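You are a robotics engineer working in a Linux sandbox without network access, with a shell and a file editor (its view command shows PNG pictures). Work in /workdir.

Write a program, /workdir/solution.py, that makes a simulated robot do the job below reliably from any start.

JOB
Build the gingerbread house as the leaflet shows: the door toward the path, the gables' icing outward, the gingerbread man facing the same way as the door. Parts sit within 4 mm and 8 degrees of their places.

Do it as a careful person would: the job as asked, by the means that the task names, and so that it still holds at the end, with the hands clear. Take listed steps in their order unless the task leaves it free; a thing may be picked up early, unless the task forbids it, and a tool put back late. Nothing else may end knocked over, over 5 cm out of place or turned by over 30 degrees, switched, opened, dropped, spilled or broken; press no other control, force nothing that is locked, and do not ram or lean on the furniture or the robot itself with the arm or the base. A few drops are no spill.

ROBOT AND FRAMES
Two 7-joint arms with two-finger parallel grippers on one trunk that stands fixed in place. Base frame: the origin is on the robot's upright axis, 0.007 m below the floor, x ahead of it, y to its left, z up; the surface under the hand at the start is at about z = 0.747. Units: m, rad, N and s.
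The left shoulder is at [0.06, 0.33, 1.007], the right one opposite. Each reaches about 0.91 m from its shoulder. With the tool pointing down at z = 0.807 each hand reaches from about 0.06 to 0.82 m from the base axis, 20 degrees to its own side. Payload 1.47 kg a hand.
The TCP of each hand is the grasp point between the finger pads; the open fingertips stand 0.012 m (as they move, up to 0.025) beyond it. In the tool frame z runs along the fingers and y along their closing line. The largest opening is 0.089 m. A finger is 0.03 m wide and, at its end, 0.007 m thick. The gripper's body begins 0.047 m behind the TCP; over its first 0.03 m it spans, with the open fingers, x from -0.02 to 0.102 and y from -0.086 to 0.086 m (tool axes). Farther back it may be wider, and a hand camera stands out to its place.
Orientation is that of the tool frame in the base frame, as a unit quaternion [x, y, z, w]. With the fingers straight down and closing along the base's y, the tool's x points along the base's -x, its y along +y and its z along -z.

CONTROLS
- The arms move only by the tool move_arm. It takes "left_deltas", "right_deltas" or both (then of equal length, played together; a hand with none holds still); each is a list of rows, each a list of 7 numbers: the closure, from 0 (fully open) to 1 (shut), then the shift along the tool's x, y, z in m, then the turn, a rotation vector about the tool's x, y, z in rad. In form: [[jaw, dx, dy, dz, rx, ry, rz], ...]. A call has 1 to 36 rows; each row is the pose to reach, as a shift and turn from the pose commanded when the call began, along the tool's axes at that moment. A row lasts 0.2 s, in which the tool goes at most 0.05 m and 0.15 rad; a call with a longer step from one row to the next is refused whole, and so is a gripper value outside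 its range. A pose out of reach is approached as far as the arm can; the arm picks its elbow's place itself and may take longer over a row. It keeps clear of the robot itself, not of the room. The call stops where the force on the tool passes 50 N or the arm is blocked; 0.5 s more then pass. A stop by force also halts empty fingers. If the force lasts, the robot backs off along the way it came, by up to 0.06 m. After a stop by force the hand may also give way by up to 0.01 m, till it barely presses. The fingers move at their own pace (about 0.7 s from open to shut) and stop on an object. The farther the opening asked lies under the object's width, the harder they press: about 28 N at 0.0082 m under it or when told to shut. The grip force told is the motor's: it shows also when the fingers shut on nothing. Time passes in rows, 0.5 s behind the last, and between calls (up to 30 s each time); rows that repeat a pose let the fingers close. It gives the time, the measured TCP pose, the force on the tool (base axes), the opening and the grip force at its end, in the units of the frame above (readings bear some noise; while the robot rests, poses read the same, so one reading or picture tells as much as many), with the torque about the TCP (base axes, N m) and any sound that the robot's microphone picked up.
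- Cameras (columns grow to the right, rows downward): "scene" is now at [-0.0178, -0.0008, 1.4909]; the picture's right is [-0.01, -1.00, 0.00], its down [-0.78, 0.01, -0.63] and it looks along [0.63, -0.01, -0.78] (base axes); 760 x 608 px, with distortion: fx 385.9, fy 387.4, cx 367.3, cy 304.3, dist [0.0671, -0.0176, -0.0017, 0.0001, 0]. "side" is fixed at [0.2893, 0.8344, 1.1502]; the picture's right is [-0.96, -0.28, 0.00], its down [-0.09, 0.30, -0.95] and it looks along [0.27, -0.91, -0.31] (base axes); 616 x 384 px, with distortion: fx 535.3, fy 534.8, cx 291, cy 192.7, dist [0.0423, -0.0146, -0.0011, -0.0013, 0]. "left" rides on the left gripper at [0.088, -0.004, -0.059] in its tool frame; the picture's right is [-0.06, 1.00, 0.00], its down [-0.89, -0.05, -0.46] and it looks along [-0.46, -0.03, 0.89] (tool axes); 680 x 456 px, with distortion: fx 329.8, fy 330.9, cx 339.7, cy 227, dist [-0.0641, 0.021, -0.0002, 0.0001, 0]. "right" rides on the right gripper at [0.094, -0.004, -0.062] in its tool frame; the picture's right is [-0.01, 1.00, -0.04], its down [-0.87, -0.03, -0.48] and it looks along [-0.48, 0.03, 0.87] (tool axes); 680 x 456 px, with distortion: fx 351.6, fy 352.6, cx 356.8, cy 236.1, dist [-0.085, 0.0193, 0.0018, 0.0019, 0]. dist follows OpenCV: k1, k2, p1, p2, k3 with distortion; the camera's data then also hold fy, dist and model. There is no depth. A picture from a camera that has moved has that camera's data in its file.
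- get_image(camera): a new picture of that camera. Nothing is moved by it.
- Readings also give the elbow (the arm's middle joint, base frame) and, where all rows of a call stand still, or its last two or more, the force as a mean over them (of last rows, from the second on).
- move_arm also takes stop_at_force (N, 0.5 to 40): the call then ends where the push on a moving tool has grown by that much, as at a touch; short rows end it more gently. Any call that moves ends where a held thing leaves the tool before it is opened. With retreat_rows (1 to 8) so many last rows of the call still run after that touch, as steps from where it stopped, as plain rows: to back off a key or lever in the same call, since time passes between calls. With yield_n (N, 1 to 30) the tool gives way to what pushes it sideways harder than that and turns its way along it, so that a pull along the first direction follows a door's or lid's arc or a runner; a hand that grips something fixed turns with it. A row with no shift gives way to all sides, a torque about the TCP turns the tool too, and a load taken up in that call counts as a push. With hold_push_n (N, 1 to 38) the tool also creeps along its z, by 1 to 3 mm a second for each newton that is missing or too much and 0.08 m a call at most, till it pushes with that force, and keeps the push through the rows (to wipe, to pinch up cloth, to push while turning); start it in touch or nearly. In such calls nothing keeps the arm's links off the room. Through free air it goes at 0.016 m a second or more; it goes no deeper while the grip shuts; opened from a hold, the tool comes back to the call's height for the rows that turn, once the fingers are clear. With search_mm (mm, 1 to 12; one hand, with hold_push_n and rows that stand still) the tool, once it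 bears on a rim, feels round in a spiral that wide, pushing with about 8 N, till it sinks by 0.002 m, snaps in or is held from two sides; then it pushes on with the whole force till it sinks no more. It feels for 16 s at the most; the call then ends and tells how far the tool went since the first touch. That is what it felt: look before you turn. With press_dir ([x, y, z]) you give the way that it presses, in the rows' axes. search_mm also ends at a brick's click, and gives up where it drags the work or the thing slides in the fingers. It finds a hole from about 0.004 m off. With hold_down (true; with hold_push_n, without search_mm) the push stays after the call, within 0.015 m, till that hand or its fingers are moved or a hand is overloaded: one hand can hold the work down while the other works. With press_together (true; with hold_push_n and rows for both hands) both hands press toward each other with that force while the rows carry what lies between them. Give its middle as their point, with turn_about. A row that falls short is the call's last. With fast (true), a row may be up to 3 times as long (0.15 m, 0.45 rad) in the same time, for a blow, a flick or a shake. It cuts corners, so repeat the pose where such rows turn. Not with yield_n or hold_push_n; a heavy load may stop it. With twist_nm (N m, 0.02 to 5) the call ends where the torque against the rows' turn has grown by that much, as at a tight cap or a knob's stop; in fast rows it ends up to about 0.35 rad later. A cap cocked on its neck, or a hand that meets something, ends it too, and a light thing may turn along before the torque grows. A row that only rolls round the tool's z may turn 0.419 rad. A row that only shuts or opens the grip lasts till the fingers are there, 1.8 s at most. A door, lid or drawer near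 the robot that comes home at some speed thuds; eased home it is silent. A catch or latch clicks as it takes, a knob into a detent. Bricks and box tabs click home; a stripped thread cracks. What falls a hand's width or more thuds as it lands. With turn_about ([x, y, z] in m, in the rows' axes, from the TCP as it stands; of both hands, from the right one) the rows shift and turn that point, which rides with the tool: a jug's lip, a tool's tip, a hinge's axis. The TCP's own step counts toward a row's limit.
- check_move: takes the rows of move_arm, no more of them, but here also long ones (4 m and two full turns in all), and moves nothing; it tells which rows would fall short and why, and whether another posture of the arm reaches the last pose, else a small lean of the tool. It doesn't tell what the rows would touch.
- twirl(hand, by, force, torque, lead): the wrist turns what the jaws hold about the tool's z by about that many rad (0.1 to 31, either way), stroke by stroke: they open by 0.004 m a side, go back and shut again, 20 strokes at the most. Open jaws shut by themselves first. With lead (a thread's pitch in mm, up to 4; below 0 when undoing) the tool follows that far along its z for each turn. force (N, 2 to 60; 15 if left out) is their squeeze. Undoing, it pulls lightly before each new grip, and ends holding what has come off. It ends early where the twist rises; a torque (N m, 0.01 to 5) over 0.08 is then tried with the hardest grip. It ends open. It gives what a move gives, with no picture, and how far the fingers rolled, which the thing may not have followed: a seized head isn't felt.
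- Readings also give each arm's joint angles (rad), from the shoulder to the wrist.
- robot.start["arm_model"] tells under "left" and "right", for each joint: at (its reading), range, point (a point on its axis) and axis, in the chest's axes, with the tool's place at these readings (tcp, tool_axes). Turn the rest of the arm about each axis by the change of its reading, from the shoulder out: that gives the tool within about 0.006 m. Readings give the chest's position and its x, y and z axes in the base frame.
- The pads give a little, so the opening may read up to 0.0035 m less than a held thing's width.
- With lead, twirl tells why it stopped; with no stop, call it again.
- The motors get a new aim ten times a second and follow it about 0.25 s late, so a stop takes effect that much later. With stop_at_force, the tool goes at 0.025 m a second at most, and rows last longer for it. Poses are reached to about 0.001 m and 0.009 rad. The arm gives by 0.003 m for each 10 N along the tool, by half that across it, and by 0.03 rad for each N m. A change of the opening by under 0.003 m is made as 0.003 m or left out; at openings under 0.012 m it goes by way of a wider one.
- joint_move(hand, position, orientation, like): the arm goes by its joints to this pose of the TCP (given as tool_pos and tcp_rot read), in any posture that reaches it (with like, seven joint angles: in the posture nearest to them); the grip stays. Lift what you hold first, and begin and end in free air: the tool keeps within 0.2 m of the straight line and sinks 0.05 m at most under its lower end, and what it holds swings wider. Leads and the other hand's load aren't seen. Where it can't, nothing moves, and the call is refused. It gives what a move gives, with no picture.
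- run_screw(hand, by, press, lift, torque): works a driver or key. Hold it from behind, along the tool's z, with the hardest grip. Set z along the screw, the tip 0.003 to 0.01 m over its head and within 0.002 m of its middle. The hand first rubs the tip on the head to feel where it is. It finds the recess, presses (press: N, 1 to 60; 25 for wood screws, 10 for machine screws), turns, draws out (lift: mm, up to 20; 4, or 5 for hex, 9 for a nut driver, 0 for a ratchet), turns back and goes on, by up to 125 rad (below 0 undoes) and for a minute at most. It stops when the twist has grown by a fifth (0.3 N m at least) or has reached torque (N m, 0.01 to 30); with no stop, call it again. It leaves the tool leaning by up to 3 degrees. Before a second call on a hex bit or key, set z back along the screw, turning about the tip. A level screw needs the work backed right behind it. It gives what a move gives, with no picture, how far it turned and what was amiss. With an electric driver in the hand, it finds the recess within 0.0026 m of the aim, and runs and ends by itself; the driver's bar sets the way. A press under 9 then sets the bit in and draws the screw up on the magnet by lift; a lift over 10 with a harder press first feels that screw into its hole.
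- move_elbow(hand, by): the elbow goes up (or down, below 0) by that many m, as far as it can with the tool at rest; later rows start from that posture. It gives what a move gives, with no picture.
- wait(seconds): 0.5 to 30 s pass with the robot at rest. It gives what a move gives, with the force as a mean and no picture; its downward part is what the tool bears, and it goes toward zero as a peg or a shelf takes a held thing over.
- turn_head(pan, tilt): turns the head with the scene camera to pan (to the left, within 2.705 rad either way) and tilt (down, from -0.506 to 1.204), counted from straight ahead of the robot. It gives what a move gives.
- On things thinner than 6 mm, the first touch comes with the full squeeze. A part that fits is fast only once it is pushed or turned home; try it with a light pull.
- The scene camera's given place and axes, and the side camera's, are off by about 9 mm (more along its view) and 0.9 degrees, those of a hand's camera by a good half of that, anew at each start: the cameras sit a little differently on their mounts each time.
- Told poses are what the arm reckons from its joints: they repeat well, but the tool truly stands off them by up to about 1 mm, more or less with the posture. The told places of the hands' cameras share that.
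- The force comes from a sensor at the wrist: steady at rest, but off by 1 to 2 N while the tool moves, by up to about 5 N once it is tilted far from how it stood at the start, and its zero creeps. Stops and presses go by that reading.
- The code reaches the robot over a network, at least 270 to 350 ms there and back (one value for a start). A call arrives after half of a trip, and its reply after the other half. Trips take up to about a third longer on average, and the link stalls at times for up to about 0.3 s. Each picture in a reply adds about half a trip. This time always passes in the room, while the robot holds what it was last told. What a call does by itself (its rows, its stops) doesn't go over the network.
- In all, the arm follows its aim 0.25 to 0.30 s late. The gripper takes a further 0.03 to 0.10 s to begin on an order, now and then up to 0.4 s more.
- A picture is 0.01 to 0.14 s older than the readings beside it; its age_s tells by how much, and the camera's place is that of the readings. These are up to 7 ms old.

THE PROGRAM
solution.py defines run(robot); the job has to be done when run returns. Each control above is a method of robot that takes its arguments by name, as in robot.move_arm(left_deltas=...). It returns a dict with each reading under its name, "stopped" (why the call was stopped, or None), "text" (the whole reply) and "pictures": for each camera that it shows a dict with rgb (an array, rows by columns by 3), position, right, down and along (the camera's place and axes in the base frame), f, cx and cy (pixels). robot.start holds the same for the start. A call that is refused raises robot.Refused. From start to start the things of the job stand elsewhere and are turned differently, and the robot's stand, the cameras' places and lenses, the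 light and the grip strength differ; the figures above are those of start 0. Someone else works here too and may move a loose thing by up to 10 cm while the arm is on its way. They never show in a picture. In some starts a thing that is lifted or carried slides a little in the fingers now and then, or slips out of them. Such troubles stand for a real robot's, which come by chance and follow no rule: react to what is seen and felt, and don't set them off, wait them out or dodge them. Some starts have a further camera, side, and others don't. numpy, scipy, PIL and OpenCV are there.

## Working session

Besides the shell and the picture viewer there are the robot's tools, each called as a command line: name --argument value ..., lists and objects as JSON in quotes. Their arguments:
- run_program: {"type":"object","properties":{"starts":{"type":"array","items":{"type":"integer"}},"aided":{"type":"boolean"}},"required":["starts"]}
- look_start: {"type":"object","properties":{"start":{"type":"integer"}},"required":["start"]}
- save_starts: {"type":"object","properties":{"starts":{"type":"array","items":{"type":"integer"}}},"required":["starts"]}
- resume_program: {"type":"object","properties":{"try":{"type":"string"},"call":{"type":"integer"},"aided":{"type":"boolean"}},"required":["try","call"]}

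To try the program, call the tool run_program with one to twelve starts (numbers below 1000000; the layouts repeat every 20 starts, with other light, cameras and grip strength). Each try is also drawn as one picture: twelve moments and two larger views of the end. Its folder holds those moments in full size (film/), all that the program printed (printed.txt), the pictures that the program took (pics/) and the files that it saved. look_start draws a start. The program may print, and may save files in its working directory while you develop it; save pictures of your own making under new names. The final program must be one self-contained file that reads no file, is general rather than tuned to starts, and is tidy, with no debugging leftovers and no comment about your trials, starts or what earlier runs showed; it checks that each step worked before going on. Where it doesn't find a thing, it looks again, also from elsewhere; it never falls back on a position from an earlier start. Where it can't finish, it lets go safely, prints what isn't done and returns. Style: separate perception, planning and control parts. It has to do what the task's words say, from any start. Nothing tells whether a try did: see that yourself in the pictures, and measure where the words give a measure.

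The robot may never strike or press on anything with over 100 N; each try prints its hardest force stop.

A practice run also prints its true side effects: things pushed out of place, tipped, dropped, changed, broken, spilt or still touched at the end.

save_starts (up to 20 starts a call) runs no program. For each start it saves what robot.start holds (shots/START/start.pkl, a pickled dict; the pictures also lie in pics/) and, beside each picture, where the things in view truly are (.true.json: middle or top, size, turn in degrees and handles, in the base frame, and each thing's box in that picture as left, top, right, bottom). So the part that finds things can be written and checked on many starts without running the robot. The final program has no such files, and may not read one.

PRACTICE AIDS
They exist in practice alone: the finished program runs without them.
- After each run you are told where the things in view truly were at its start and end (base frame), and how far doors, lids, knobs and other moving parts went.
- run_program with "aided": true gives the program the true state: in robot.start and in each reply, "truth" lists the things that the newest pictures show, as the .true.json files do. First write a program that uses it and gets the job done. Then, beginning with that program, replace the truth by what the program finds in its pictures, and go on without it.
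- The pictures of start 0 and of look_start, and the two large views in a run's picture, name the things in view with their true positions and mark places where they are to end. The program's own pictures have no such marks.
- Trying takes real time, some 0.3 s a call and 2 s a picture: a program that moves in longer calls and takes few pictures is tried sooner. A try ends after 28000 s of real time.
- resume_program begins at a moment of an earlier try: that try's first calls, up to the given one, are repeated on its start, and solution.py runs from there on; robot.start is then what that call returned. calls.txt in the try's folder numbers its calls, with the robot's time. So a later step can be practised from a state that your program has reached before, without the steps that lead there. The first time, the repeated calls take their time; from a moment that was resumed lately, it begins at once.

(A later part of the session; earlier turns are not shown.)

```bash
cd /workdir && ls && wc -l src/*.py
```

```text
build.py
dev
pics
runs
shots
solution.py
src
start0
tab.py
   115 src/00_geometry.py
   374 src/10_models.py
    79 src/15_scene.py
   587 src/20_perception.py
   176 src/30_paths.py
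   254 src/35_grips.py
   154 src/40_control.py
   146 src/50_survey.py
   215 src/60_job.py
  2100 total
```

```bash
cd /workdir && cat src/00_geometry.py src/10_models.py src/15_scene.py
```

```text
"""Builds the gingerbread house as its leaflet shows.

Models describe the things and the gripper. Perception fits those models to the edges in the
pictures. Planning picks viewpoints, grips and paths. Control moves the arms. The job ties them
together and checks each step. Poses are 4 x 4 matrices; lengths are in m, named angles in degrees.
"""
import heapq
import itertools
from contextlib import suppress
from copy import copy
from dataclasses import dataclass, field, replace
from functools import cache, cached_property

import cv2
import numpy as np
from scipy.spatial.transform import Rotation

# ======================================================================================
# Geometry
# ======================================================================================

IDENTITY = np.eye(4)
UP = np.array([0.0, 0.0, 1.0])


def pose(rotation=np.eye(3), position=(0, 0, 0)):
    matrix = np.eye(4)
    matrix[:3, :3], matrix[:3, 3] = rotation, position
    return matrix


def shift(x=0.0, y=0.0, z=0.0):
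    return pose(position=(x, y, z))


def turn(axis, degrees):
    return pose(Rotation.from_euler(axis, degrees, degrees=True).as_matrix())


def screw(step):
    """The pose given by a shift and a rotation vector."""
    return pose(Rotation.from_rotvec(step[3:]).as_matrix(), step[:3])


def about(point, motion):
    """The motion with its turn centred on the point."""
    return pose(position=point) @ motion @ pose(position=-np.asarray(point))


def inverse(matrix):
    return np.linalg.inv(matrix)


def carried(matrix, points):
    return np.asarray(points) @ matrix[:3, :3].T + matrix[:3, 3]


def length(vectors):
    return np.linalg.norm(vectors, axis=-1)


def unit(vectors):
    return vectors / np.maximum(length(vectors), 1e-12)[..., None]


def dot(a, b):
    return (a * b).sum(-1)


def angle_between(a, b):
    """The angle, in degrees, of the turn from one pose to another."""
    return np.degrees(np.arccos(np.clip(((a[:3, :3] * b[:3, :3]).sum() - 1) / 2, -1, 1)))


def heading(degrees):
    return np.array([np.cos(np.radians(degrees)), np.sin(np.radians(degrees)), 0.0])


def bearing(vector):
    return np.degrees(np.arctan2(vector[1], vector[0]))


def rectangle(half_x, half_y, x=0.0, y=0.0):
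    return np.array([(-1, -1), (1, -1), (1, 1), (-1, 1)]) * (half_x, half_y) + (x, y)


def arc(radius, x=0.0, y=0.0, first=0.0, last=342.0, count=20):
    angles = np.radians(np.linspace(first, last, count))
    return radius * np.c_[np.cos(angles), np.sin(angles)] + (x, y)


def mirrored(right_half):
    """A counterclockwise outline from its right half, listed from the bottom up."""
    right = [tuple(corner) for corner in right_half]
    return np.array(right + [(-x, y) for x, y in right[::-1] if x > 1e-6])


def beads(start, end, spacing):
    """Evenly spaced points along a line."""
    count = max(1, int(round(length(end - start) / spacing)))
    return start + (np.arange(count)[:, None] + 0.5) / count * (end - start)


def trapezoids(outline):
    """Cuts a polygon into trapezoids with level tops and bottoms."""
    levels = np.unique(outline[:, 1].round(5))
    sides = list(zip(outline, np.roll(outline, -1, 0)))
    for low, high in zip(levels, levels[1:]):
        middle = (low + high) / 2
        cuts = [[a[0] + (b[0] - a[0]) * (y - a[1]) / (b[1] - a[1]) for y in (low, high)]
                for a, b in sides if (a[1] - middle) * (b[1] - middle) < 0]
        cuts.sort(key=sum)
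        for left, right in zip(cuts[::2], cuts[1::2]):
            yield np.array([(left[0], low), (right[0], low), (right[1], high), (left[1], high)])


# ======================================================================================
# Models
# ======================================================================================

SPACING = 0.004
THICKNESS = 0.008
UPRIGHT = turn("x", 90)  # lays a plate's drawing into its x-z plane, the iced face toward -y
PITCH = 35.0
RIDGE_Y, RIDGE_Z = 0.030, 0.105
SLAB, BOARD = 0.010, 0.009
FULL_OPENING = 0.089


@dataclass
class Pinch:
    """A way to hold a part: the pads close along the frame's y and cover one of the areas of the outline (x, z)."""
    frame: np.ndarray
    width: float
    outline: np.ndarray
    areas: tuple
    offsets: tuple
    angles: range = range(0, 360, 15)
    play: float = 0.006
    penalty: float = 0.0


class Shape:
    """A rigid thing with its origin under its middle."""

    def __init__(self, name, clarity=0.55):
        self.name = name
        self.clarity = clarity  # the share of its edges that pictures can be expected to show
        self.edges = np.zeros((0, 4, 3))  # point, direction, and the normals of the two faces
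        self.solids = np.zeros((0, 6, 4))  # convex pieces, as planes
        self.skin = np.zeros((0, 3))
        self.icing = np.zeros((0, 4, 3))  # the last of the edges, which are white lines
        self.form = self  # the shape without its icing
        self.paint = {}  # colour -> points and normals
        self.same = [IDENTITY]  # turns that change nothing
        self.alike = [IDENTITY]  # turns that change only the decoration
        self.stands = [(0, 0, -1)]  # sides it can be set down on
        self.lies = []  # other sides it can rest on
        self.pinches = []

    def line(self, start, end, normal, other):
        points = beads(start, end, SPACING)
        rest = np.broadcast_to([unit(end - start), normal, other], (len(points), 3, 3))
        self.edges = np.concatenate([self.edges, np.concatenate([points[:, None], rest], 1)])

    def loop(self, outline, level, frame=IDENTITY, facing=1, walls=1):
        """The edges round a level face; walls is 1 round a block, -1 round a hole, 0 round a print."""
        corners = carried(frame, np.c_[outline, np.full(len(outline), level)])
        axis = frame[:3, 2]
        for start, end in zip(corners, np.roll(corners, -1, 0)):
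            wall = walls * np.cross(unit(end - start), axis) if walls else facing * axis
            self.line(start, end, facing * axis, wall)

    def prism(self, outline, low, high, frame=IDENTITY, colour=None, edges=True):
        lower, upper = (carried(frame, np.c_[outline, np.full(len(outline), h)]) for h in (low, high))
        axis = frame[:3, 2]
        sides = np.cross(unit(np.roll(lower, -1, 0) - lower), axis)
        if edges:
            self.loop(outline, low, frame, -1)
            self.loop(outline, high, frame)
            for k in range(len(outline)):
                self.line(lower[k], upper[k], sides[k - 1], sides[k])
        for piece in trapezoids(outline):
            corners = carried(frame, np.c_[piece, np.full(4, low)])
            normals = np.cross(unit(np.roll(corners, -1, 0) - corners), axis)
            normals[0], normals[2] = -frame[:3, 1], frame[:3, 1]
            planes = np.r_[np.c_[normals, dot(normals, corners)],
                           [[*-axis, -axis @ lower[0]], [*axis, axis @ upper[0]]]]
            self.solids = np.concatenate([self.solids, planes[None]])
        inside = filling(outline)
        faces = [(carried(frame, np.c_[inside, np.full(len(inside), h)]), s * axis)
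                 for h, s in ((low, -1), (high, 1))]
        rim = [lower, upper]
        for k in range(len(outline)):
            foot = beads(lower[k], lower[(k + 1) % len(outline)], SPACING)
            wall = foot[:, None] + beads(low * axis, high * axis, SPACING) - low * axis
            faces.append((wall.reshape(-1, 3), sides[k]))
            rim += [foot, foot + (high - low) * axis]
        self.skin = np.concatenate([self.skin, *rim, *(points for points, _ in faces)])
        for points, normal in faces if colour else ():
            self.coat(colour, points, normal)

    def coat(self, colour, points, normal):
        patch = np.stack([points, np.broadcast_to(normal, points.shape)], 1)
        self.paint[colour] = np.concatenate([self.paint.get(colour, np.zeros((0, 2, 3))), patch])

    def pipe(self, drawing, frame=UPRIGHT):
        """A line of white icing on a plate."""
        corners = carried(frame, np.c_[drawing, np.full(len(drawing), THICKNESS / 2 + 0.0005)])
        for start, end in zip(corners, corners[1:]):
            self.line(start, end, frame[:3, 2], frame[:3, 2])
        self.icing = self.edges[len(self.form.edges):]

    def iced(self, name):
        """A part of this form, to pipe icing on."""
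        shape = copy(self)
        shape.name = name
        return shape

    @cached_property
    def middle(self):
        return (self.skin.min(0) + self.skin.max(0)) / 2

    @cached_property
    def corners(self):
        return np.array(list(itertools.product(*zip(self.skin.min(0), self.skin.max(0)))))

    @cached_property
    def twins(self):
        """All turns that keep the form."""
        return [a @ b for a in self.same for b in self.alike]

    @cached_property
    def radius(self):
        return length(self.skin - self.middle).max()

    @cached_property
    def slim(self):
        """Whether the hand that holds it sees too little of its side to tell how it has slid."""
        return self.skin[:, 1].max() < THICKNESS


def filling(outline, spacing=SPACING):
    """Points spread over the inside of a polygon."""
    low, high = outline.min(0), outline.max(0)
    axes = [beads(low[k:k + 1], high[k:k + 1], spacing)[:, 0] for k in (0, 1)]
    contour = (outline * 1000).astype(np.float32)
    return np.array([p for p in itertools.product(*axes)
                     if cv2.pointPolygonTest(contour, (p[0] * 1000, p[1] * 1000), True) > 0.2])


def plate(name, outline, clarity, colour="baked"):
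    shape = Shape(name, clarity)
    shape.prism(outline, -THICKNESS / 2, THICKNESS / 2, UPRIGHT, colour)
    shape.pinches.append(Pinch(IDENTITY, THICKNESS, outline, (7.5e-4, 5.2e-4, 3.3e-4),
                               (0, -0.008, 0.008, -0.018, 0.018)))
    return shape


def edge_pinch(frame, width, low, high, offsets=(0, -0.007, 0.007, -0.011, 0.011, -0.015, 0.015), **options):
    """Holding a plate by two of its edges, which run from low to high along the frame's z."""
    outline = rectangle(THICKNESS / 2, (high - low) / 2, 0, (high + low) / 2)
    return Pinch(frame, width, outline, (0.006 * min(high - low, 0.03), 3.3e-5), offsets, penalty=1.0, **options)


FLAT = [(0, 1, 0), (0, -1, 0)]


def gables():
    shape = plate("gable", mirrored([(0.050, 0), (0.050, 0.0563), (0.0589, 0.0503), (0.0696, 0.0648),
                                     (0.0638, 0.0688), (0.0595, 0.0633), (0, RIDGE_Z)]), 0.55)
    shape.alike = [IDENTITY, turn("z", 180)]
    shape.stands += [(-0.957, 0, -0.289), (0.957, 0, -0.289)]
    shape.lies = FLAT
    for flip in shape.alike:  # too wide for the jaws, but for the wedge of foot and slope
        frame = flip @ shift(x=0.15) @ turn("y", PITCH / 2) @ turn("x", 90) @ turn("y", 90)
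        shape.pinches.append(edge_pinch(frame, 0.08, -0.126, -0.096, (0,), angles=range(90, 360, 180), play=0.0045))
    door, window = shape.iced("door gable"), shape.iced("window gable")
    for gable in (door, window):
        gable.pipe([(-0.047, 0.0656), (0, 0.0985), (0.047, 0.0656)])
    door.pipe(arc(0.008, 0, 0.079, 0, 360, 15))
    door.pipe([(0.014, 0.02), *arc(0.014, 0, 0.043, 0, 180, 10), (-0.014, 0.02)])
    window.pipe(arc(0.0188, 0, 0.057, 0, 360, 31))
    window.pipe([(-0.017, 0.057), (0.017, 0.057)])
    window.pipe([(0, 0.040), (0, 0.074)])
    return door, window


def side_wall():
    shape = plate("side wall", rectangle(0.044, 0.034, 0, 0.034), 0.62)
    shape.same = [IDENTITY, turn("z", 180)]
    shape.alike = [IDENTITY, about((0, 0, 0.034), turn("x", 180))]
    shape.stands += [(1, 0, 0), (-1, 0, 0)]
    shape.lies = [*FLAT, (0, 0, 1)]
    shape.pinches.append(edge_pinch(shift(z=0.034) @ turn("x", 90) @ turn("y", 90), 0.068, -0.044, 0.044))
    shape = shape.iced(shape.name)
    for side, x, bar in itertools.product(shape.same, (-0.02, 0.02), (-1, 0, 1)):
        shape.pipe([(x + bar * 0.0112, 0.026), (x + bar * 0.0112, 0.050)], side @ UPRIGHT)
        shape.pipe([(x - 0.01, 0.038 + bar * 0.0128), (x + 0.01, 0.038 + bar * 0.0128)], side @ UPRIGHT)
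    return shape


def man():
    half = [(0.015, 0), (0.0145, 0.010), (0.0105, 0.035), (0.021, 0.036), (0.024, 0.041), (0.021, 0.046),
            (0.008, 0.048), *arc(0.0105, 0, 0.0575, -45, 90, 8)]
    shape = plate("gingerbread man", mirrored(half), 0.48)
    shape.alike = [IDENTITY, turn("z", 180)]
    shape.lies = FLAT
    shape.pinches.append(edge_pinch(turn("z", 90), 0.048, 0.037, 0.045))
    shape = shape.iced(shape.name)
    shape.pipe(arc(0.0058, 0, 0.0573, 215, 325, 6))
    for side in (-1, 1):
        shape.pipe([(side * 0.018, z) for z in (0.037, 0.0397, 0.0423, 0.045)])
        shape.pipe([(side * 0.0035, 0.061), (side * 0.0045, 0.061)])
    return shape


def tree():
    shape = plate("tree", mirrored([(0.0145, 0), (0.0145, 0.018), (0.027, 0.018), (0.013, 0.037), (0.020, 0.037),
                                    (0.008, 0.055), (0.013, 0.055), (0, 0.074)]), 0.38, "green")
    shape.same = [IDENTITY, turn("z", 180)]
    shape.lies = FLAT
    shape.pinches.append(edge_pinch(turn("z", 90), 0.040, 0.033, 0.041))
    return shape


def roof_panel():
    shape = Shape("roof panel")
    shape.prism(rectangle(0.0352, 0.0617), 0, THICKNESS, colour="baked")
    shape.prism(arc(0.0094), THICKNESS, 0.022, colour="red")
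    shape.prism(arc(0.0062), 0.022, 0.027, colour="red", edges=False)
    shape.loop(arc(0.0062), 0.027)
    shape.same = [IDENTITY, turn("z", 180)]
    shape.stands += [(0, 1, 0), (0, -1, 0)]
    shape.lies = [(1, 0, 0), (0, 0, 1), (0.545, 0, 0.838), (0, 0.322, 0.947)]
    gumdrop = rectangle(0.003, 0.0075, 0, 0.0155)
    shape.pinches = [Pinch(turn("z", yaw), 0.019, gumdrop, (7.5e-5, 5.5e-5), (0, -0.006, 0.006, -0.012, 0.012),
                           range(120, 241, 15), penalty=0.2 * bool(yaw % 90)) for yaw in range(0, 180, 30)]
    shape.pinches.append(edge_pinch(shift(z=THICKNESS / 2) @ turn("z", 90) @ turn("y", 90), 0.071, -0.062, 0.062))
    return shape


def chimney():
    shape = Shape("chimney", 0.58)
    side = np.array([(-0.016, 0), (0, 0.0112), (0.016, 0), (0.016, 0.040), (-0.016, 0.040)])
    shape.prism(side, -0.013, 0.013, UPRIGHT, "baked")
    shape.prism(rectangle(0.0164, 0.0134), 0.040, 0.0408, colour="white")
    shape.same = [IDENTITY, turn("z", 180)]
    shape.stands += [(1, 0, 0), (-1, 0, 0), *FLAT]
    shape.lies = [(0, 0, 1)]
    shape.pinches = [Pinch(turn("z", yaw), width, rectangle(half, 0.0145, 0, 0.0265), (4.5e-4, 2.5e-4),
                           (0, -0.005, 0.005), play=0.008)
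                     for yaw, width, half in ((0, 0.0265, 0.016), (90, 0.0325, 0.013))]
    return shape


def stick():
    shape = Shape("peppermint stick", 0.48)
    shape.prism(arc(0.006), 0, 0.055)
    for level, normal in ((0, -UP), (0.055, UP)):
        shape.coat("white", np.c_[arc(0.003), np.full(20, level)], normal)
    for level in np.arange(0.0075, 0.05, 0.01):
        shape.coat("red", np.c_[arc(0.006), np.full(20, level)], np.c_[arc(1), np.zeros(20)])
    for level in np.arange(1, 11) * 0.005:
        ring = np.c_[arc(0.006, count=10, last=324), np.full(10, level)]
        for start, end in zip(ring, np.roll(ring, -1, 0)):
            outward = np.cross(unit(end - start), UP)
            shape.line(start, end, outward, outward)
    flips = (IDENTITY, about((0, 0, 0.0275), turn("y", 180)))
    shape.same = [flip @ turn("z", yaw) for flip in flips for yaw in range(0, 360, 30)]
    shape.lies = [(1, 0, 0)]
    shape.pinches = [Pinch(IDENTITY, 0.012, rectangle(0.002, 0.0275, 0, 0.0275), (1.1e-4, 7e-5, 3e-5),
                           (0, -0.006, 0.006, -0.012, 0.012), range(90, 181, 15))]
    return shape


def house_base():
    shape = Shape("house base")
    shape.prism(rectangle(0.125, 0.100), -SLAB, 0, colour="white", edges=False)
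    shape.loop(rectangle(0.1239, 0.099), -0.0004, walls=0)
    shape.prism(rectangle(0.057, 0.059, 0, RIDGE_Y), 0, 0.0106, edges=False)
    shape.loop(rectangle(0.0411, 0.0433, 0, RIDGE_Y), 0.0106)
    shape.loop(rectangle(0.0518, 0.0541, 0, RIDGE_Y), 0.012, walls=-1)
    for y, colour in ((-0.044, "red"), (-0.064, "green"), (-0.084, "red")):
        shape.loop(arc(0.0085, 0, y), 0, walls=0)
        shape.coat(colour, np.c_[arc(0.004, 0, y), np.zeros(20)], UP)
    for side, colour in ((-1, "green"), (1, "baked")):
        shape.prism(rectangle(0.0208, 0.0106, side * 0.092, -0.030), 0, 0.010, colour=colour)
        shape.prism(arc(0.0104, side * 0.036, -0.072), 0, 0.0128)
        shape.loop(arc(0.0064, side * 0.036, -0.072), 0.0128, walls=-1)
    return shape


def rack_board():
    shape = Shape("rack board", 0.45)
    shape.prism(rectangle(0.075, 0.135), -BOARD, -0.0007, colour="grey")
    for half, x, y in ((0.0206, -0.042, -0.115), (0.0206, 0.042, -0.115), (0.051, 0, -0.062), (0.051, 0, -0.008),
                       (0.0575, 0, 0.050), (0.0575, 0, 0.115)):
        shape.prism(rectangle(half, 0.0104, x, y), 0, 0.0102)
    return shape


def roof_board():
    shape = Shape("roof board")
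    shape.prism(rectangle(0.095, 0.145), -BOARD, -0.0007, colour="grey")
    for y in (0.0, 0.075):
        shape.prism(arc(0.0107, 0.062, y), 0, 0.0135)
        shape.loop(arc(0.0068, 0.062, y), 0.0135, walls=-1)
    return shape


def leaflet():
    shape = Shape("leaflet")
    shape.prism(rectangle(0.21, 0.1485, 0, 0.1485), -0.003, 0, shift(0, -0.097, 0.005) @ turn("x", 60), "white")
    return shape


def squeezed(shape, grip):
    """The shape as it looks between the pads: it gives a little along their closing line."""
    look, axis = copy(shape), grip.tool[:3, 1]
    look.edges = shape.edges.copy()
    look.edges[:, 0] -= 0.0005 / grip.width * np.outer((shape.edges[:, 0] - grip.tool[:3, 3]) @ axis, axis)
    return look


def fingertip(opening):
    """How far the fingertips stand beyond the TCP: the fingers swing on links."""
    return np.sqrt(0.055 ** 2 - (opening / 2 - 0.009) ** 2) - 0.0302


@cache
def gripper_boxes(opening):
    """The gripper and wrist as boxes (low corner, high corner) in the tool frame; the fingers come first."""
    gap, tip = opening / 2, fingertip(opening)
    boxes = []
    for inner, outer, back, front in ((0, 0.007, 0.020, 0), (0, 0.013, 0.038, 0.020), (0.001, 0.025, 0.050, 0.038),
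                                      (0.001, 0.036, 0.070, 0.050)):
        boxes += [((-0.015, gap + inner, tip - back), (0.015, gap + outer, tip - front)),
                  ((-0.015, -gap - outer, tip - back), (0.015, -gap - inner, tip - front))]
    wide = max(0.062, gap + 0.042)
    boxes += [((-0.022, -wide, -0.10), (0.022, wide, -0.047)), ((0, -0.028, -0.11), (0.110, 0.028, -0.047)),
              ((-0.045, -0.055, -0.29), (0.045, 0.055, -0.09))]
    return np.array(boxes)


@cache
def gripper(opening, whole):
    """The gripper, or just the fingers, which its own camera sees."""
    shape = Shape("gripper")
    for low, high in gripper_boxes(opening)[:None if whole else -3]:
        shape.prism(rectangle(*(high - low)[:2] / 2, *(high + low)[:2] / 2), low[2], high[2], edges=False)
    return shape


def open_fingers():
    """The outline of the fully open fingertips, as the hand's own camera sees it."""
    shape, gap, tip = Shape("fingers"), FULL_OPENING / 2, fingertip(FULL_OPENING) - 0.0008
    lines = (((0.012, 0, 0), (-0.012, 0, 0)), ((-0.0144, 0, -0.004), (-0.0144, 0, -0.024)),
             ((0.016, 0.007, -0.002), (0.016, 0.007, -0.014)), ((0.016, 0.0015, -0.002), (0.016, 0.0075, -0.002)))
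    for side, line in itertools.product((-1, 1), lines):
        shape.line(*(np.array(line) + (0, gap, tip)) * (1, side, 1), UP, UP)
    return shape


FINGERS = open_fingers()
BASE, RACK_BOARD, ROOF_BOARD, LEAFLET = house_base(), rack_board(), roof_board(), leaflet()
GABLES = DOOR_GABLE, WINDOW_GABLE = gables()
SIDE_WALL, ROOF_PANEL, CHIMNEY, MAN, TREE, STICK = side_wall(), roof_panel(), chimney(), man(), tree(), stick()


def roof_place(yaw):
    return shift(0, RIDGE_Y, RIDGE_Z) @ turn("z", yaw) @ turn("y", PITCH) @ shift(x=0.0363)


# The leaflet's steps, with the places in the frame of the base, whose path runs toward -y.
STEPS = [
    (DOOR_GABLE, shift(0, RIDGE_Y - 0.049)),
    (WINDOW_GABLE, shift(0, RIDGE_Y + 0.049) @ turn("z", 180)),
    (SIDE_WALL, shift(0.047, RIDGE_Y) @ turn("z", 90)),
    (SIDE_WALL, shift(-0.047, RIDGE_Y) @ turn("z", 90)),
    (ROOF_PANEL, roof_place(180)),
    (ROOF_PANEL, roof_place(0)),
    (CHIMNEY, shift(0, RIDGE_Y, RIDGE_Z)),
    (MAN, shift(0.092, -0.030)),
    (TREE, shift(-0.092, -0.030)),
    (STICK, shift(-0.036, -0.072)),
    (STICK, shift(0.036, -0.072)),
]


@dataclass(eq=False)
class Thing:
    shape: Shape
    pose: np.ndarray
    score: float = 0.0
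    false_alarms: int = 0  # how often a single close view failed to show it where it proved to be

    @property
    def middle(self):
        return carried(self.pose, self.shape.middle)

    @property
    def points(self):
        return carried(self.pose, self.shape.skin)

    def fills(self, shape, place):
        """Whether it is such a part and sits in that place, with a margin to the job's 4 mm and 8 degrees."""
        if self.shape is not shape or length(self.middle - carried(place, shape.middle)) > 0.0033:
            return False
        if shape is STICK:
            return abs(dot(self.pose[:3, 2], place[:3, 2])) > np.cos(np.radians(6.5))
        return min(angle_between(self.pose, place @ same) for same in shape.same) < 6.5

    def holds(self, points, depth=0.0):
        """Which of the points lie inside it, at least so deep."""
        local = carried(inverse(self.pose), points)
        near = length(local - self.shape.middle) < self.shape.radius - min(depth, 0)
        heights = local[near] @ self.shape.solids[..., :3].transpose(1, 2, 0) - self.shape.solids[..., 3].T[:, None]
        near[near] = (heights < -depth).all(0).any(1)
        return near


@dataclass
class Scene:
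    """What is known of the table."""
    table: float
    fixtures: list = field(default_factory=list)
    parts: list = field(default_factory=list)
    visitors: list = field(default_factory=list)  # a hand that waits over the table, and what it holds
    unseen: float = 0.12  # how high things may stand that have not been found

    def fixture(self, shape):
        return next((thing for thing in self.fixtures if thing.shape is shape), None)

    def house(self):
        """For each of the leaflet's steps, the part that is in its place, or None."""
        base = self.fixture(BASE)
        return [next((part for part in self.parts if base and part.fills(shape, base.pose @ place)), None)
                for shape, place in STEPS]

    def move(self, fixture, new_pose):
        """Notes where a fixture is now; the house goes with its base."""
        motion = new_pose @ inverse(fixture.pose)
        for thing in [fixture, *filter(None, self.house() if fixture.shape is BASE else ())]:
            thing.pose = motion @ thing.pose

    def missing(self):
        shapes = [shape for shape, _ in STEPS]
        for part in self.parts:
            shapes.remove(part.shape)
        return shapes

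    def things(self, without=()):
        return [thing for thing in self.fixtures + self.parts + self.visitors if thing not in without]

    def points(self, without=()):
        return np.concatenate([np.zeros((0, 3))] + [thing.points for thing in self.things(without)])

    def ground(self, points):
        """The height of the table, board or base slab under the points."""
        height = np.full(np.shape(points)[:-1], self.table)
        for thing in self.fixtures:
            if thing.shape is not LEAFLET:
                local = carried(inverse(thing.pose), points)
                inside = (np.abs(local[..., :2]) < thing.shape.skin[:, :2].max(0)).all(-1)
                height = np.where(inside, np.maximum(height, thing.pose[2, 3]), height)
        return height
```

```bash
cd /workdir && sed -n 1,330p src/20_perception.py
```

```text
# ======================================================================================
# Perception
# ======================================================================================

FAINT = 0.035  # the relative change of brightness per pixel that counts as half an edge
DOUBTFUL, LIKELY, PLAIN = 0.52, 0.62, 0.92  # scores of a fit


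@dataclass
class Camera:
    """A camera stands at its told place times the correction; white is how it shows white things."""
    correction: np.ndarray = field(default_factory=IDENTITY.copy)
    white: np.ndarray = None


def camera_pose(picture):
    axes = np.array([picture["right"], picture["down"], picture["along"]]).T
    return pose(Rotation.from_matrix(axes).as_matrix(), picture["position"])


class View:
    """A picture without distortion, with its edges; its own hand, and a visitor, may show in it."""

    def __init__(self, picture, camera, hand=None):
        self.told, self.camera, self.hand, self.visitor = camera_pose(picture), camera, hand, None
        self.lens = np.array([[picture["f"], 0, picture["cx"]],
                              [0, picture.get("fy", picture["f"]), picture["cy"]], [0, 0, 1]])
        self.size = picture["rgb"].shape[1::-1]
        distortion = np.array(picture.get("dist", np.zeros(5)), float)
        maps = cv2.initUndistortRectifyMap(self.lens, distortion, None, self.lens, self.size, cv2.CV_32FC1)
        self.rgb = cv2.remap(picture["rgb"], *maps, cv2.INTER_CUBIC, borderMode=cv2.BORDER_REPLICATE)
        smooth = cv2.GaussianBlur(self.rgb.astype(np.float32), (0, 0), 0.8)
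        x, y = cv2.Scharr(smooth, -1, 1, 0, scale=1 / 32), cv2.Scharr(smooth, -1, 0, 1, scale=1 / 32)
        self.slopes = np.dstack([(x * x).mean(2), (x * y).mean(2), (y * y).mean(2), smooth.mean(2) + 20])
        if camera.white is None:
            dimmest = smooth.min(2) * (smooth.max(2) < 250)
            camera.white = np.median(smooth[dimmest >= np.percentile(dimmest, 98)], axis=0)

    @property
    def pose(self):
        return self.told @ self.camera.correction

    def project(self, points):
        local = carried(inverse(self.pose), points) @ self.lens.T
        return local[..., :2] / np.maximum(local[..., 2:], 1e-3)

    def frames(self, points, border=4):
        pixels = self.project(points)
        return ((pixels > border) & (pixels < np.array(self.size) - 1 - border)).all(-1)

    def sees(self, points, things):
        seen = self.frames(points)
        for thing in filter(None, [*things, self.hand, self.visitor]):
            seen[seen] = ~hides(thing, points[seen], self.pose[:3, 3])
        return seen

    def across(self, points, directions, steps):
        """Pixels at the steps across lines through the points, and the lines' normals in the picture."""
        pixels = self.project(points)
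        normals = unit(self.project(points + 1e-4 * directions) - pixels)[:, ::-1] * (-1, 1)
        return pixels[:, None] + np.asarray(steps)[..., None] * normals[:, None], normals


def sample(image, pixels):
    if not pixels.size:
        return np.zeros(pixels.shape[:-1] + image.shape[2:])
    values = cv2.remap(image, pixels.reshape(len(pixels), -1, 2).astype(np.float32), None, cv2.INTER_LINEAR,
                       borderMode=cv2.BORDER_REPLICATE)
    return values.reshape(pixels.shape[:-1] + image.shape[2:])


def hides(thing, points, eye):
    """Which of the points the thing hides from the eye."""
    back = inverse(thing.pose)
    starts = carried(back, points)
    ways = unit(carried(back, eye) - starts)
    offsets = thing.shape.middle - starts
    near = length(offsets - ways * np.maximum(dot(offsets, ways), 0)[:, None]) < thing.shape.radius
    if near.any():
        normals = thing.shape.solids[..., :3].transpose(1, 2, 0)
        rates = ways[near] @ normals + 1e-9
        crossings = (thing.shape.solids[..., 3].T[:, None] - 1e-4 - starts[near] @ normals) / rates
        enters = np.where(rates < 0, crossings, 0.002).max(0)
        near[near] = (np.maximum(enters, 0.002) < np.where(rates > 0, crossings, 9).min(0)).any(1)
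    return near


def edge_weights(shape, rays):
    """How plainly each edge shows along the rays: outlines most, creases and prints less."""
    _, directions, first, second = shape.edges.transpose(1, 0, 2)
    a, b, bend = dot(rays, first) > 0, dot(rays, second) > 0, dot(first, second)
    inner = 0.6 * (bend < 0.5) + 0.8 * (bend > 0.9999)
    return ((a ^ b) + (a & b) * inner) * (1 - dot(rays, directions) ** 2)


def shown_edges(thing, view, others):
    """The thing's edge points that the view should show, and how much each counts."""
    points = thing.shape.edges[:, 0]
    weights = edge_weights(thing.shape, unit(carried(inverse(thing.pose), view.pose[:3, 3]) - points))
    index = np.flatnonzero(weights > 0.1)
    index = index[view.sees(carried(thing.pose, points[index]), [thing, *others])]
    return index, weights[index]


def nearest_edges(view, points, directions, piped, reach):
    """For lines through the points: the way to the best edge or white line within reach (pixels), and its quality."""
    steps = np.arange(-np.ceil(reach) - 4, np.ceil(reach) + 4.1)
    pixels, normals = view.across(points, directions, steps)
    profile = sample(view.slopes, pixels).transpose(2, 0, 1)
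    xx, xy, yy, brightness = profile[..., 3:-3]
    a, b = normals[:, :1], normals[:, 1:]
    energy = np.maximum(a * a * xx + 2 * a * b * xy + b * b * yy, 1e-6)
    strength, quality = np.sqrt(energy), energy / (energy + (FAINT * brightness) ** 2) * (energy / (xx + yy + 1e-6)) ** 4
    sides = np.stack([profile[3, piped, :-6], profile[3, piped, 6:]])
    strength[piped], quality[piped] = brightness[piped] - sides.mean(0), ramp(brightness[piped] / sides.max(0), 1, 1.25)
    before, here, after = strength[:, :-2], strength[:, 1:-1], strength[:, 2:]
    quality = quality[:, 1:-1] * (here > before) * (here >= after)
    offsets = steps[4:-4] + 0.5 * (after - before) / np.maximum(2 * here - before - after, 1e-6)
    best = np.arange(len(points)), (quality / (1 + (offsets / (0.6 * reach)) ** 2)).argmax(1)
    return np.clip(offsets[best], -9 * reach, 9 * reach), quality[best], normals


def edge_terms(thing, view, index, weights, reach):
    """One view's misfits (pixels) and weights, the edge points, and how a shift of each changes its misfit."""
    edges, piped = thing.shape.edges[index], index >= len(thing.shape.form.edges)
    points = carried(thing.pose, edges[:, 0])
    misfits, quality, normals = nearest_edges(view, points, edges[:, 1] @ thing.pose[:3, :3].T, piped, reach)
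    local = carried(inverse(view.pose), points)
    pulls = normals * view.lens.diagonal()[:2]
    pulls = np.c_[pulls, -dot(pulls, local[:, :2]) / local[:, 2]] / local[:, 2:]
    trust = weights * quality / (1 + (misfits / (0.35 * reach)) ** 2) ** 2
    return misfits, trust, points, pulls @ view.pose[:3, :3].T


def difference(a, b, centre):
    """The shift of the centre and the rotation vector that take pose b to pose a."""
    motion = a @ inverse(b)
    return np.r_[carried(motion, centre) - centre, Rotation.from_matrix(motion[:3, :3]).as_rotvec()]


def freedom(shifts, turns, axes=np.eye(3)):
    """The stiffness of a belief in a pose, from its spreads (m, degrees) along the axes."""
    frame = np.kron(np.eye(2), axes)
    return frame @ np.diag(np.r_[np.broadcast_to(shifts, 3), np.radians(np.broadcast_to(turns, 3))] ** -2) @ frame.T


LOOSE = freedom(0.01, 10)
STANDING = freedom((0.002, 0.002, 0.0002), (0.02, 0.02, 1))
LEVEL = freedom((0.02, 0.02, 0.0005), (0.02, 0.02, 10))


def fitted(thing, views, others=(), belief=LOOSE, reaches=(5, 3, 2)):
    """The thing moved onto the edges in the views."""
    new, centre = Thing(thing.shape, thing.pose), thing.middle
    for reach in reaches:
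        shown = [(view, *shown_edges(new, view, others)) for view in views]
        for _ in range(3):
            stiffness, pull = belief.copy(), belief @ difference(thing.pose, new.pose, centre)
            for view, index, weights in shown:
                misfits, trust, points, pulls = edge_terms(new, view, index, weights, reach)
                rows = np.c_[pulls, np.cross(points - centre, pulls)]
                stiffness += (rows.T * trust) @ rows / reach
                pull += (rows.T * trust) @ misfits / reach
            new.pose = about(centre, screw(np.linalg.solve(stiffness, pull))) @ new.pose
    new.score = support(new, views, others)
    return new


def polished(thing, views, others):
    """The best fit near a fitted thing, which may have settled on the wrong one of two neighbouring edges."""
    nudges = [pose(position=0.006 * axis) for axis in np.r_[np.eye(3), -np.eye(3)]]
    nudges += [about(end, turn(axis, angle)) for end, axes in (((0, 0, 0), "xyz"), (2 * thing.shape.middle, "xy"))
               for axis in axes for angle in (-7, 7)]
    while thing.score < PLAIN:
        best = max((fitted(Thing(thing.shape, thing.pose @ nudge), views, others, freedom(0.004, 5), (8, 5, 2))
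                    for nudge in [IDENTITY, *nudges]), key=score_of)
        if best.score < thing.score + 0.1:
            break
        thing = best
    return thing


def score_of(thing):
    return thing.score


def edge_support(thing, views, others=()):
    """The share of the thing's edges that the views bear out; low, too, if they show little of it."""
    found, expected = 0.0, 3.0
    for view in views:
        index, weights = shown_edges(thing, view, others)
        found += edge_terms(thing, view, index, weights, 4.0)[1].sum()
        expected += weights.sum()
    return found / expected


def calibrate(base, views):
    """Moves the base and corrects the cameras until all views agree on its edges and on the open fingers."""
    cameras = list({id(view.camera): view.camera for view in views}.values())
    slots = {id(camera): slice(6 + 6 * k, 12 + 6 * k) for k, camera in enumerate(cameras)}
    mounting = freedom(0.003, 0.3)
    for reach in (40, 30, 22, 16, 11, 7, 5, 3, 2):
        shown = [(base, view, *shown_edges(base, view, ())) for view in views]
        shown += [(Thing(FINGERS, view.hand.pose), view, np.arange(len(FINGERS.edges)), 10.0)
                  for view in views if reach < 20]
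        for _ in range(3):
            stiffness, pull = np.zeros((6 + 6 * len(cameras),) * 2), np.zeros(6 + 6 * len(cameras))
            stiffness[:6, :6] = freedom(0.05, (0.001, 0.001, 20))
            for camera in cameras:
                slot = slots[id(camera)]
                stiffness[slot, slot] = mounting
                pull[slot] = mounting @ difference(IDENTITY, camera.correction, camera.correction[:3, 3])
            for thing, view, index, weights in shown:
                misfits, trust, points, pulls = edge_terms(thing, view, index, weights, reach)
                rows = np.zeros((len(points), len(pull)))
                rows[:, :6] = (thing is base) * np.c_[pulls, np.cross(points - base.middle, pulls)]
                local = pulls @ view.pose[:3, :3]
                rows[:, slots[id(view.camera)]] = -np.c_[local, np.cross(carried(inverse(view.pose), points), local)]
                stiffness += (rows.T * trust) @ rows / reach
                pull += (rows.T * trust) @ misfits / reach
            step = np.linalg.solve(stiffness, pull)
            base.pose = about(base.middle, screw(step[:6])) @ base.pose
            for camera in cameras:
                camera.correction = camera.correction @ screw(step[slots[id(camera)]])
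    base.score = support(base, views)


COLOURS = ("baked", "white", "grey", "red", "green")


def ramp(values, low, high):
    return np.clip((values - low) / (high - low), 0, 1)


def colour_shares(rgb, white):
    """How well colours match each of COLOURS, from 0 to 1."""
    red, green, blue = np.moveaxis(np.log(rgb / white + 0.03), -1, 0)
    warmth, yellowness = red - green, green - blue
    neutral = ramp(np.hypot(warmth + 0.01, 0.7 * yellowness), 0.2, 0.08)
    return np.stack([ramp(warmth, 0.15, 0.32) * ramp(warmth, 1.0, 0.75), neutral * ramp(green, -1.0, -0.6),
                     neutral * ramp(green, -0.35, -0.6) * ramp(green, -2.2, -1.7), ramp(warmth, 0.45, 0.75),
                     ramp(warmth, -0.06, -0.2)], -1)


def facing_points(thing, view, others, points, normals, least):
    """Which points of the thing's faces the view shows at least so squarely."""
    points = carried(thing.pose, points)
    shown = dot(normals @ thing.pose[:3, :3].T, unit(view.pose[:3, 3] - points)) > least
    shown[shown] = view.sees(points[shown], [thing, *others])
    return shown


def paint_support(thing, views, others=()):
    """How well the thing's colours are borne out, from 0 to 1."""
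    shares = []
    for colour, patch in thing.shape.paint.items():
        patch = patch[::1 + len(patch) // 150]
        found = [[0.5]]
        for view in views:
            points = carried(thing.pose, patch[facing_points(thing, view, others, patch[:, 0], patch[:, 1], 0.25), 0])
            rgb = sample(view.rgb, view.project(points))
            found.append(colour_shares(rgb, view.camera.white)[:, COLOURS.index(colour)])
        shares.append(np.concatenate(found).mean())
    return np.mean(shares)


def support(thing, views, others=()):
    """About 1 where the views show the thing just so, and under LIKELY where they do not."""
    painted = ramp(paint_support(thing, views, others), 0.1, 0.6)
    return edge_support(thing, views, others) / thing.shape.clarity * (0.4 + 0.6 * painted)


def icing_evidence(thing, views, others=()):
    """Above 0 for each bit of the thing's icing that shows as a pale line, below 0 where none shows."""
    evidence = 0.0
    for view in views:
        icing = thing.shape.icing
        icing = icing[facing_points(thing, view, others, icing[:, 0], icing[:, 2], 0.22)]
        points = carried(thing.pose, icing[:, 0])
        steps = np.arange(-5, 6) * 0.0007 * view.lens[0, 0] / length(points - view.pose[:3, 3])[:, None]
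        pixels, _ = view.across(points, icing[:, 1] @ thing.pose[:3, :3].T, steps)
        pale = np.log(sample(view.rgb, pixels)[..., 1:].mean(-1) + 8)
        ridge = (pale[:, 3:-3] - np.maximum(pale[:, :-6], pale[:, 6:])).max(1)
        squareness = dot(icing[:, 2] @ thing.pose[:3, :3].T, unit(view.pose[:3, 3] - points))
        evidence += ((2 * ramp(ridge, 0.05, 0.25) - 0.8) * squareness).sum()
    return evidence


class Volume:
    """What the views say of each cell in a box: edges, by their direction, and colours."""
    PAIRS = np.triu_indices(3)

    def __init__(self, views, low, high, cell, known=()):
        self.views, self.low, self.cell = views, np.asarray(low), cell
        self.size = np.ceil((high - self.low) / cell).astype(int) + 1
        x, y = np.indices(self.size[:2]) * cell + self.low[:2, None, None]
        self.places = np.c_[x.ravel(), y.ravel()]
        totals = np.zeros((self.size[2], *self.size[:2], 12), np.float32)
        for view in views:
            spread = cell * view.lens[0, 0] / length(view.pose[:3, 3] - (high + self.low) / 2)
            layers = self.layers(view, spread, known)
            for k, total in enumerate(totals):
                plane = np.array([[0, cell, low[0]], [cell, 0, low[1]], [0, 0, low[2] + k * cell], [0, 0, 1]])
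                mapping = view.lens @ inverse(view.pose)[:3] @ plane
                ahead = mapping[2, 0] * np.arange(self.size[1]) + mapping[2, 1] * np.arange(self.size[0])[:, None]
                total += cv2.warpPerspective(layers, mapping, total.shape[1::-1], flags=cv2.WARP_INVERSE_MAP) \
                    * (ahead + mapping[2, 2] > 0.03)[..., None]
        means = totals[..., :-1] / (totals[..., -1:] + 0.5)
        self.values = np.ascontiguousarray(means.reshape(len(totals), -1, 11).transpose(0, 2, 1))

    def layers(self, view, spread, known):
        """For each pixel: a quadratic form that is large for directions along its edge, the colours, and 1."""
        xx, xy, yy, brightness = np.moveaxis(view.slopes, -1, 0)
        energy = np.hypot(xx - yy, 2 * xy) + 1e-6
        cosine, sine = (yy - xx) / energy, -2 * xy / energy
        rows, columns = np.indices(energy.shape, np.float32)
        angle = np.arctan2(-sine, -cosine) / 2
        crest = np.all([energy >= cv2.remap(energy, columns + s * np.cos(angle), rows + s * np.sin(angle),
                                            cv2.INTER_LINEAR) for s in (-1, 1)], 0)
        explained = np.zeros(energy.shape, np.uint8)
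        for thing in known:
            edges = thing.shape.edges[shown_edges(thing, view, [other for other in known if other is not thing])[0]]
            ends = carried(thing.pose, edges[:, :1] + edges[:, 1:2] * np.array([[-0.5], [0.5]]) * SPACING)
            cv2.polylines(explained, np.rint(view.project(ends)).astype(np.int32), False, 1, 2)
        strength = crest * np.float32((1, 0.2))[explained] * energy / (energy + (1.5 * FAINT * brightness) ** 2)
        spread = max(0.75 * spread, 1.2)
        cosine, sine = (cv2.GaussianBlur(strength * part, (0, 0), spread) * 2.5 * spread for part in (cosine, sine))
        excess = np.maximum(np.hypot(cosine, sine), 1)
```

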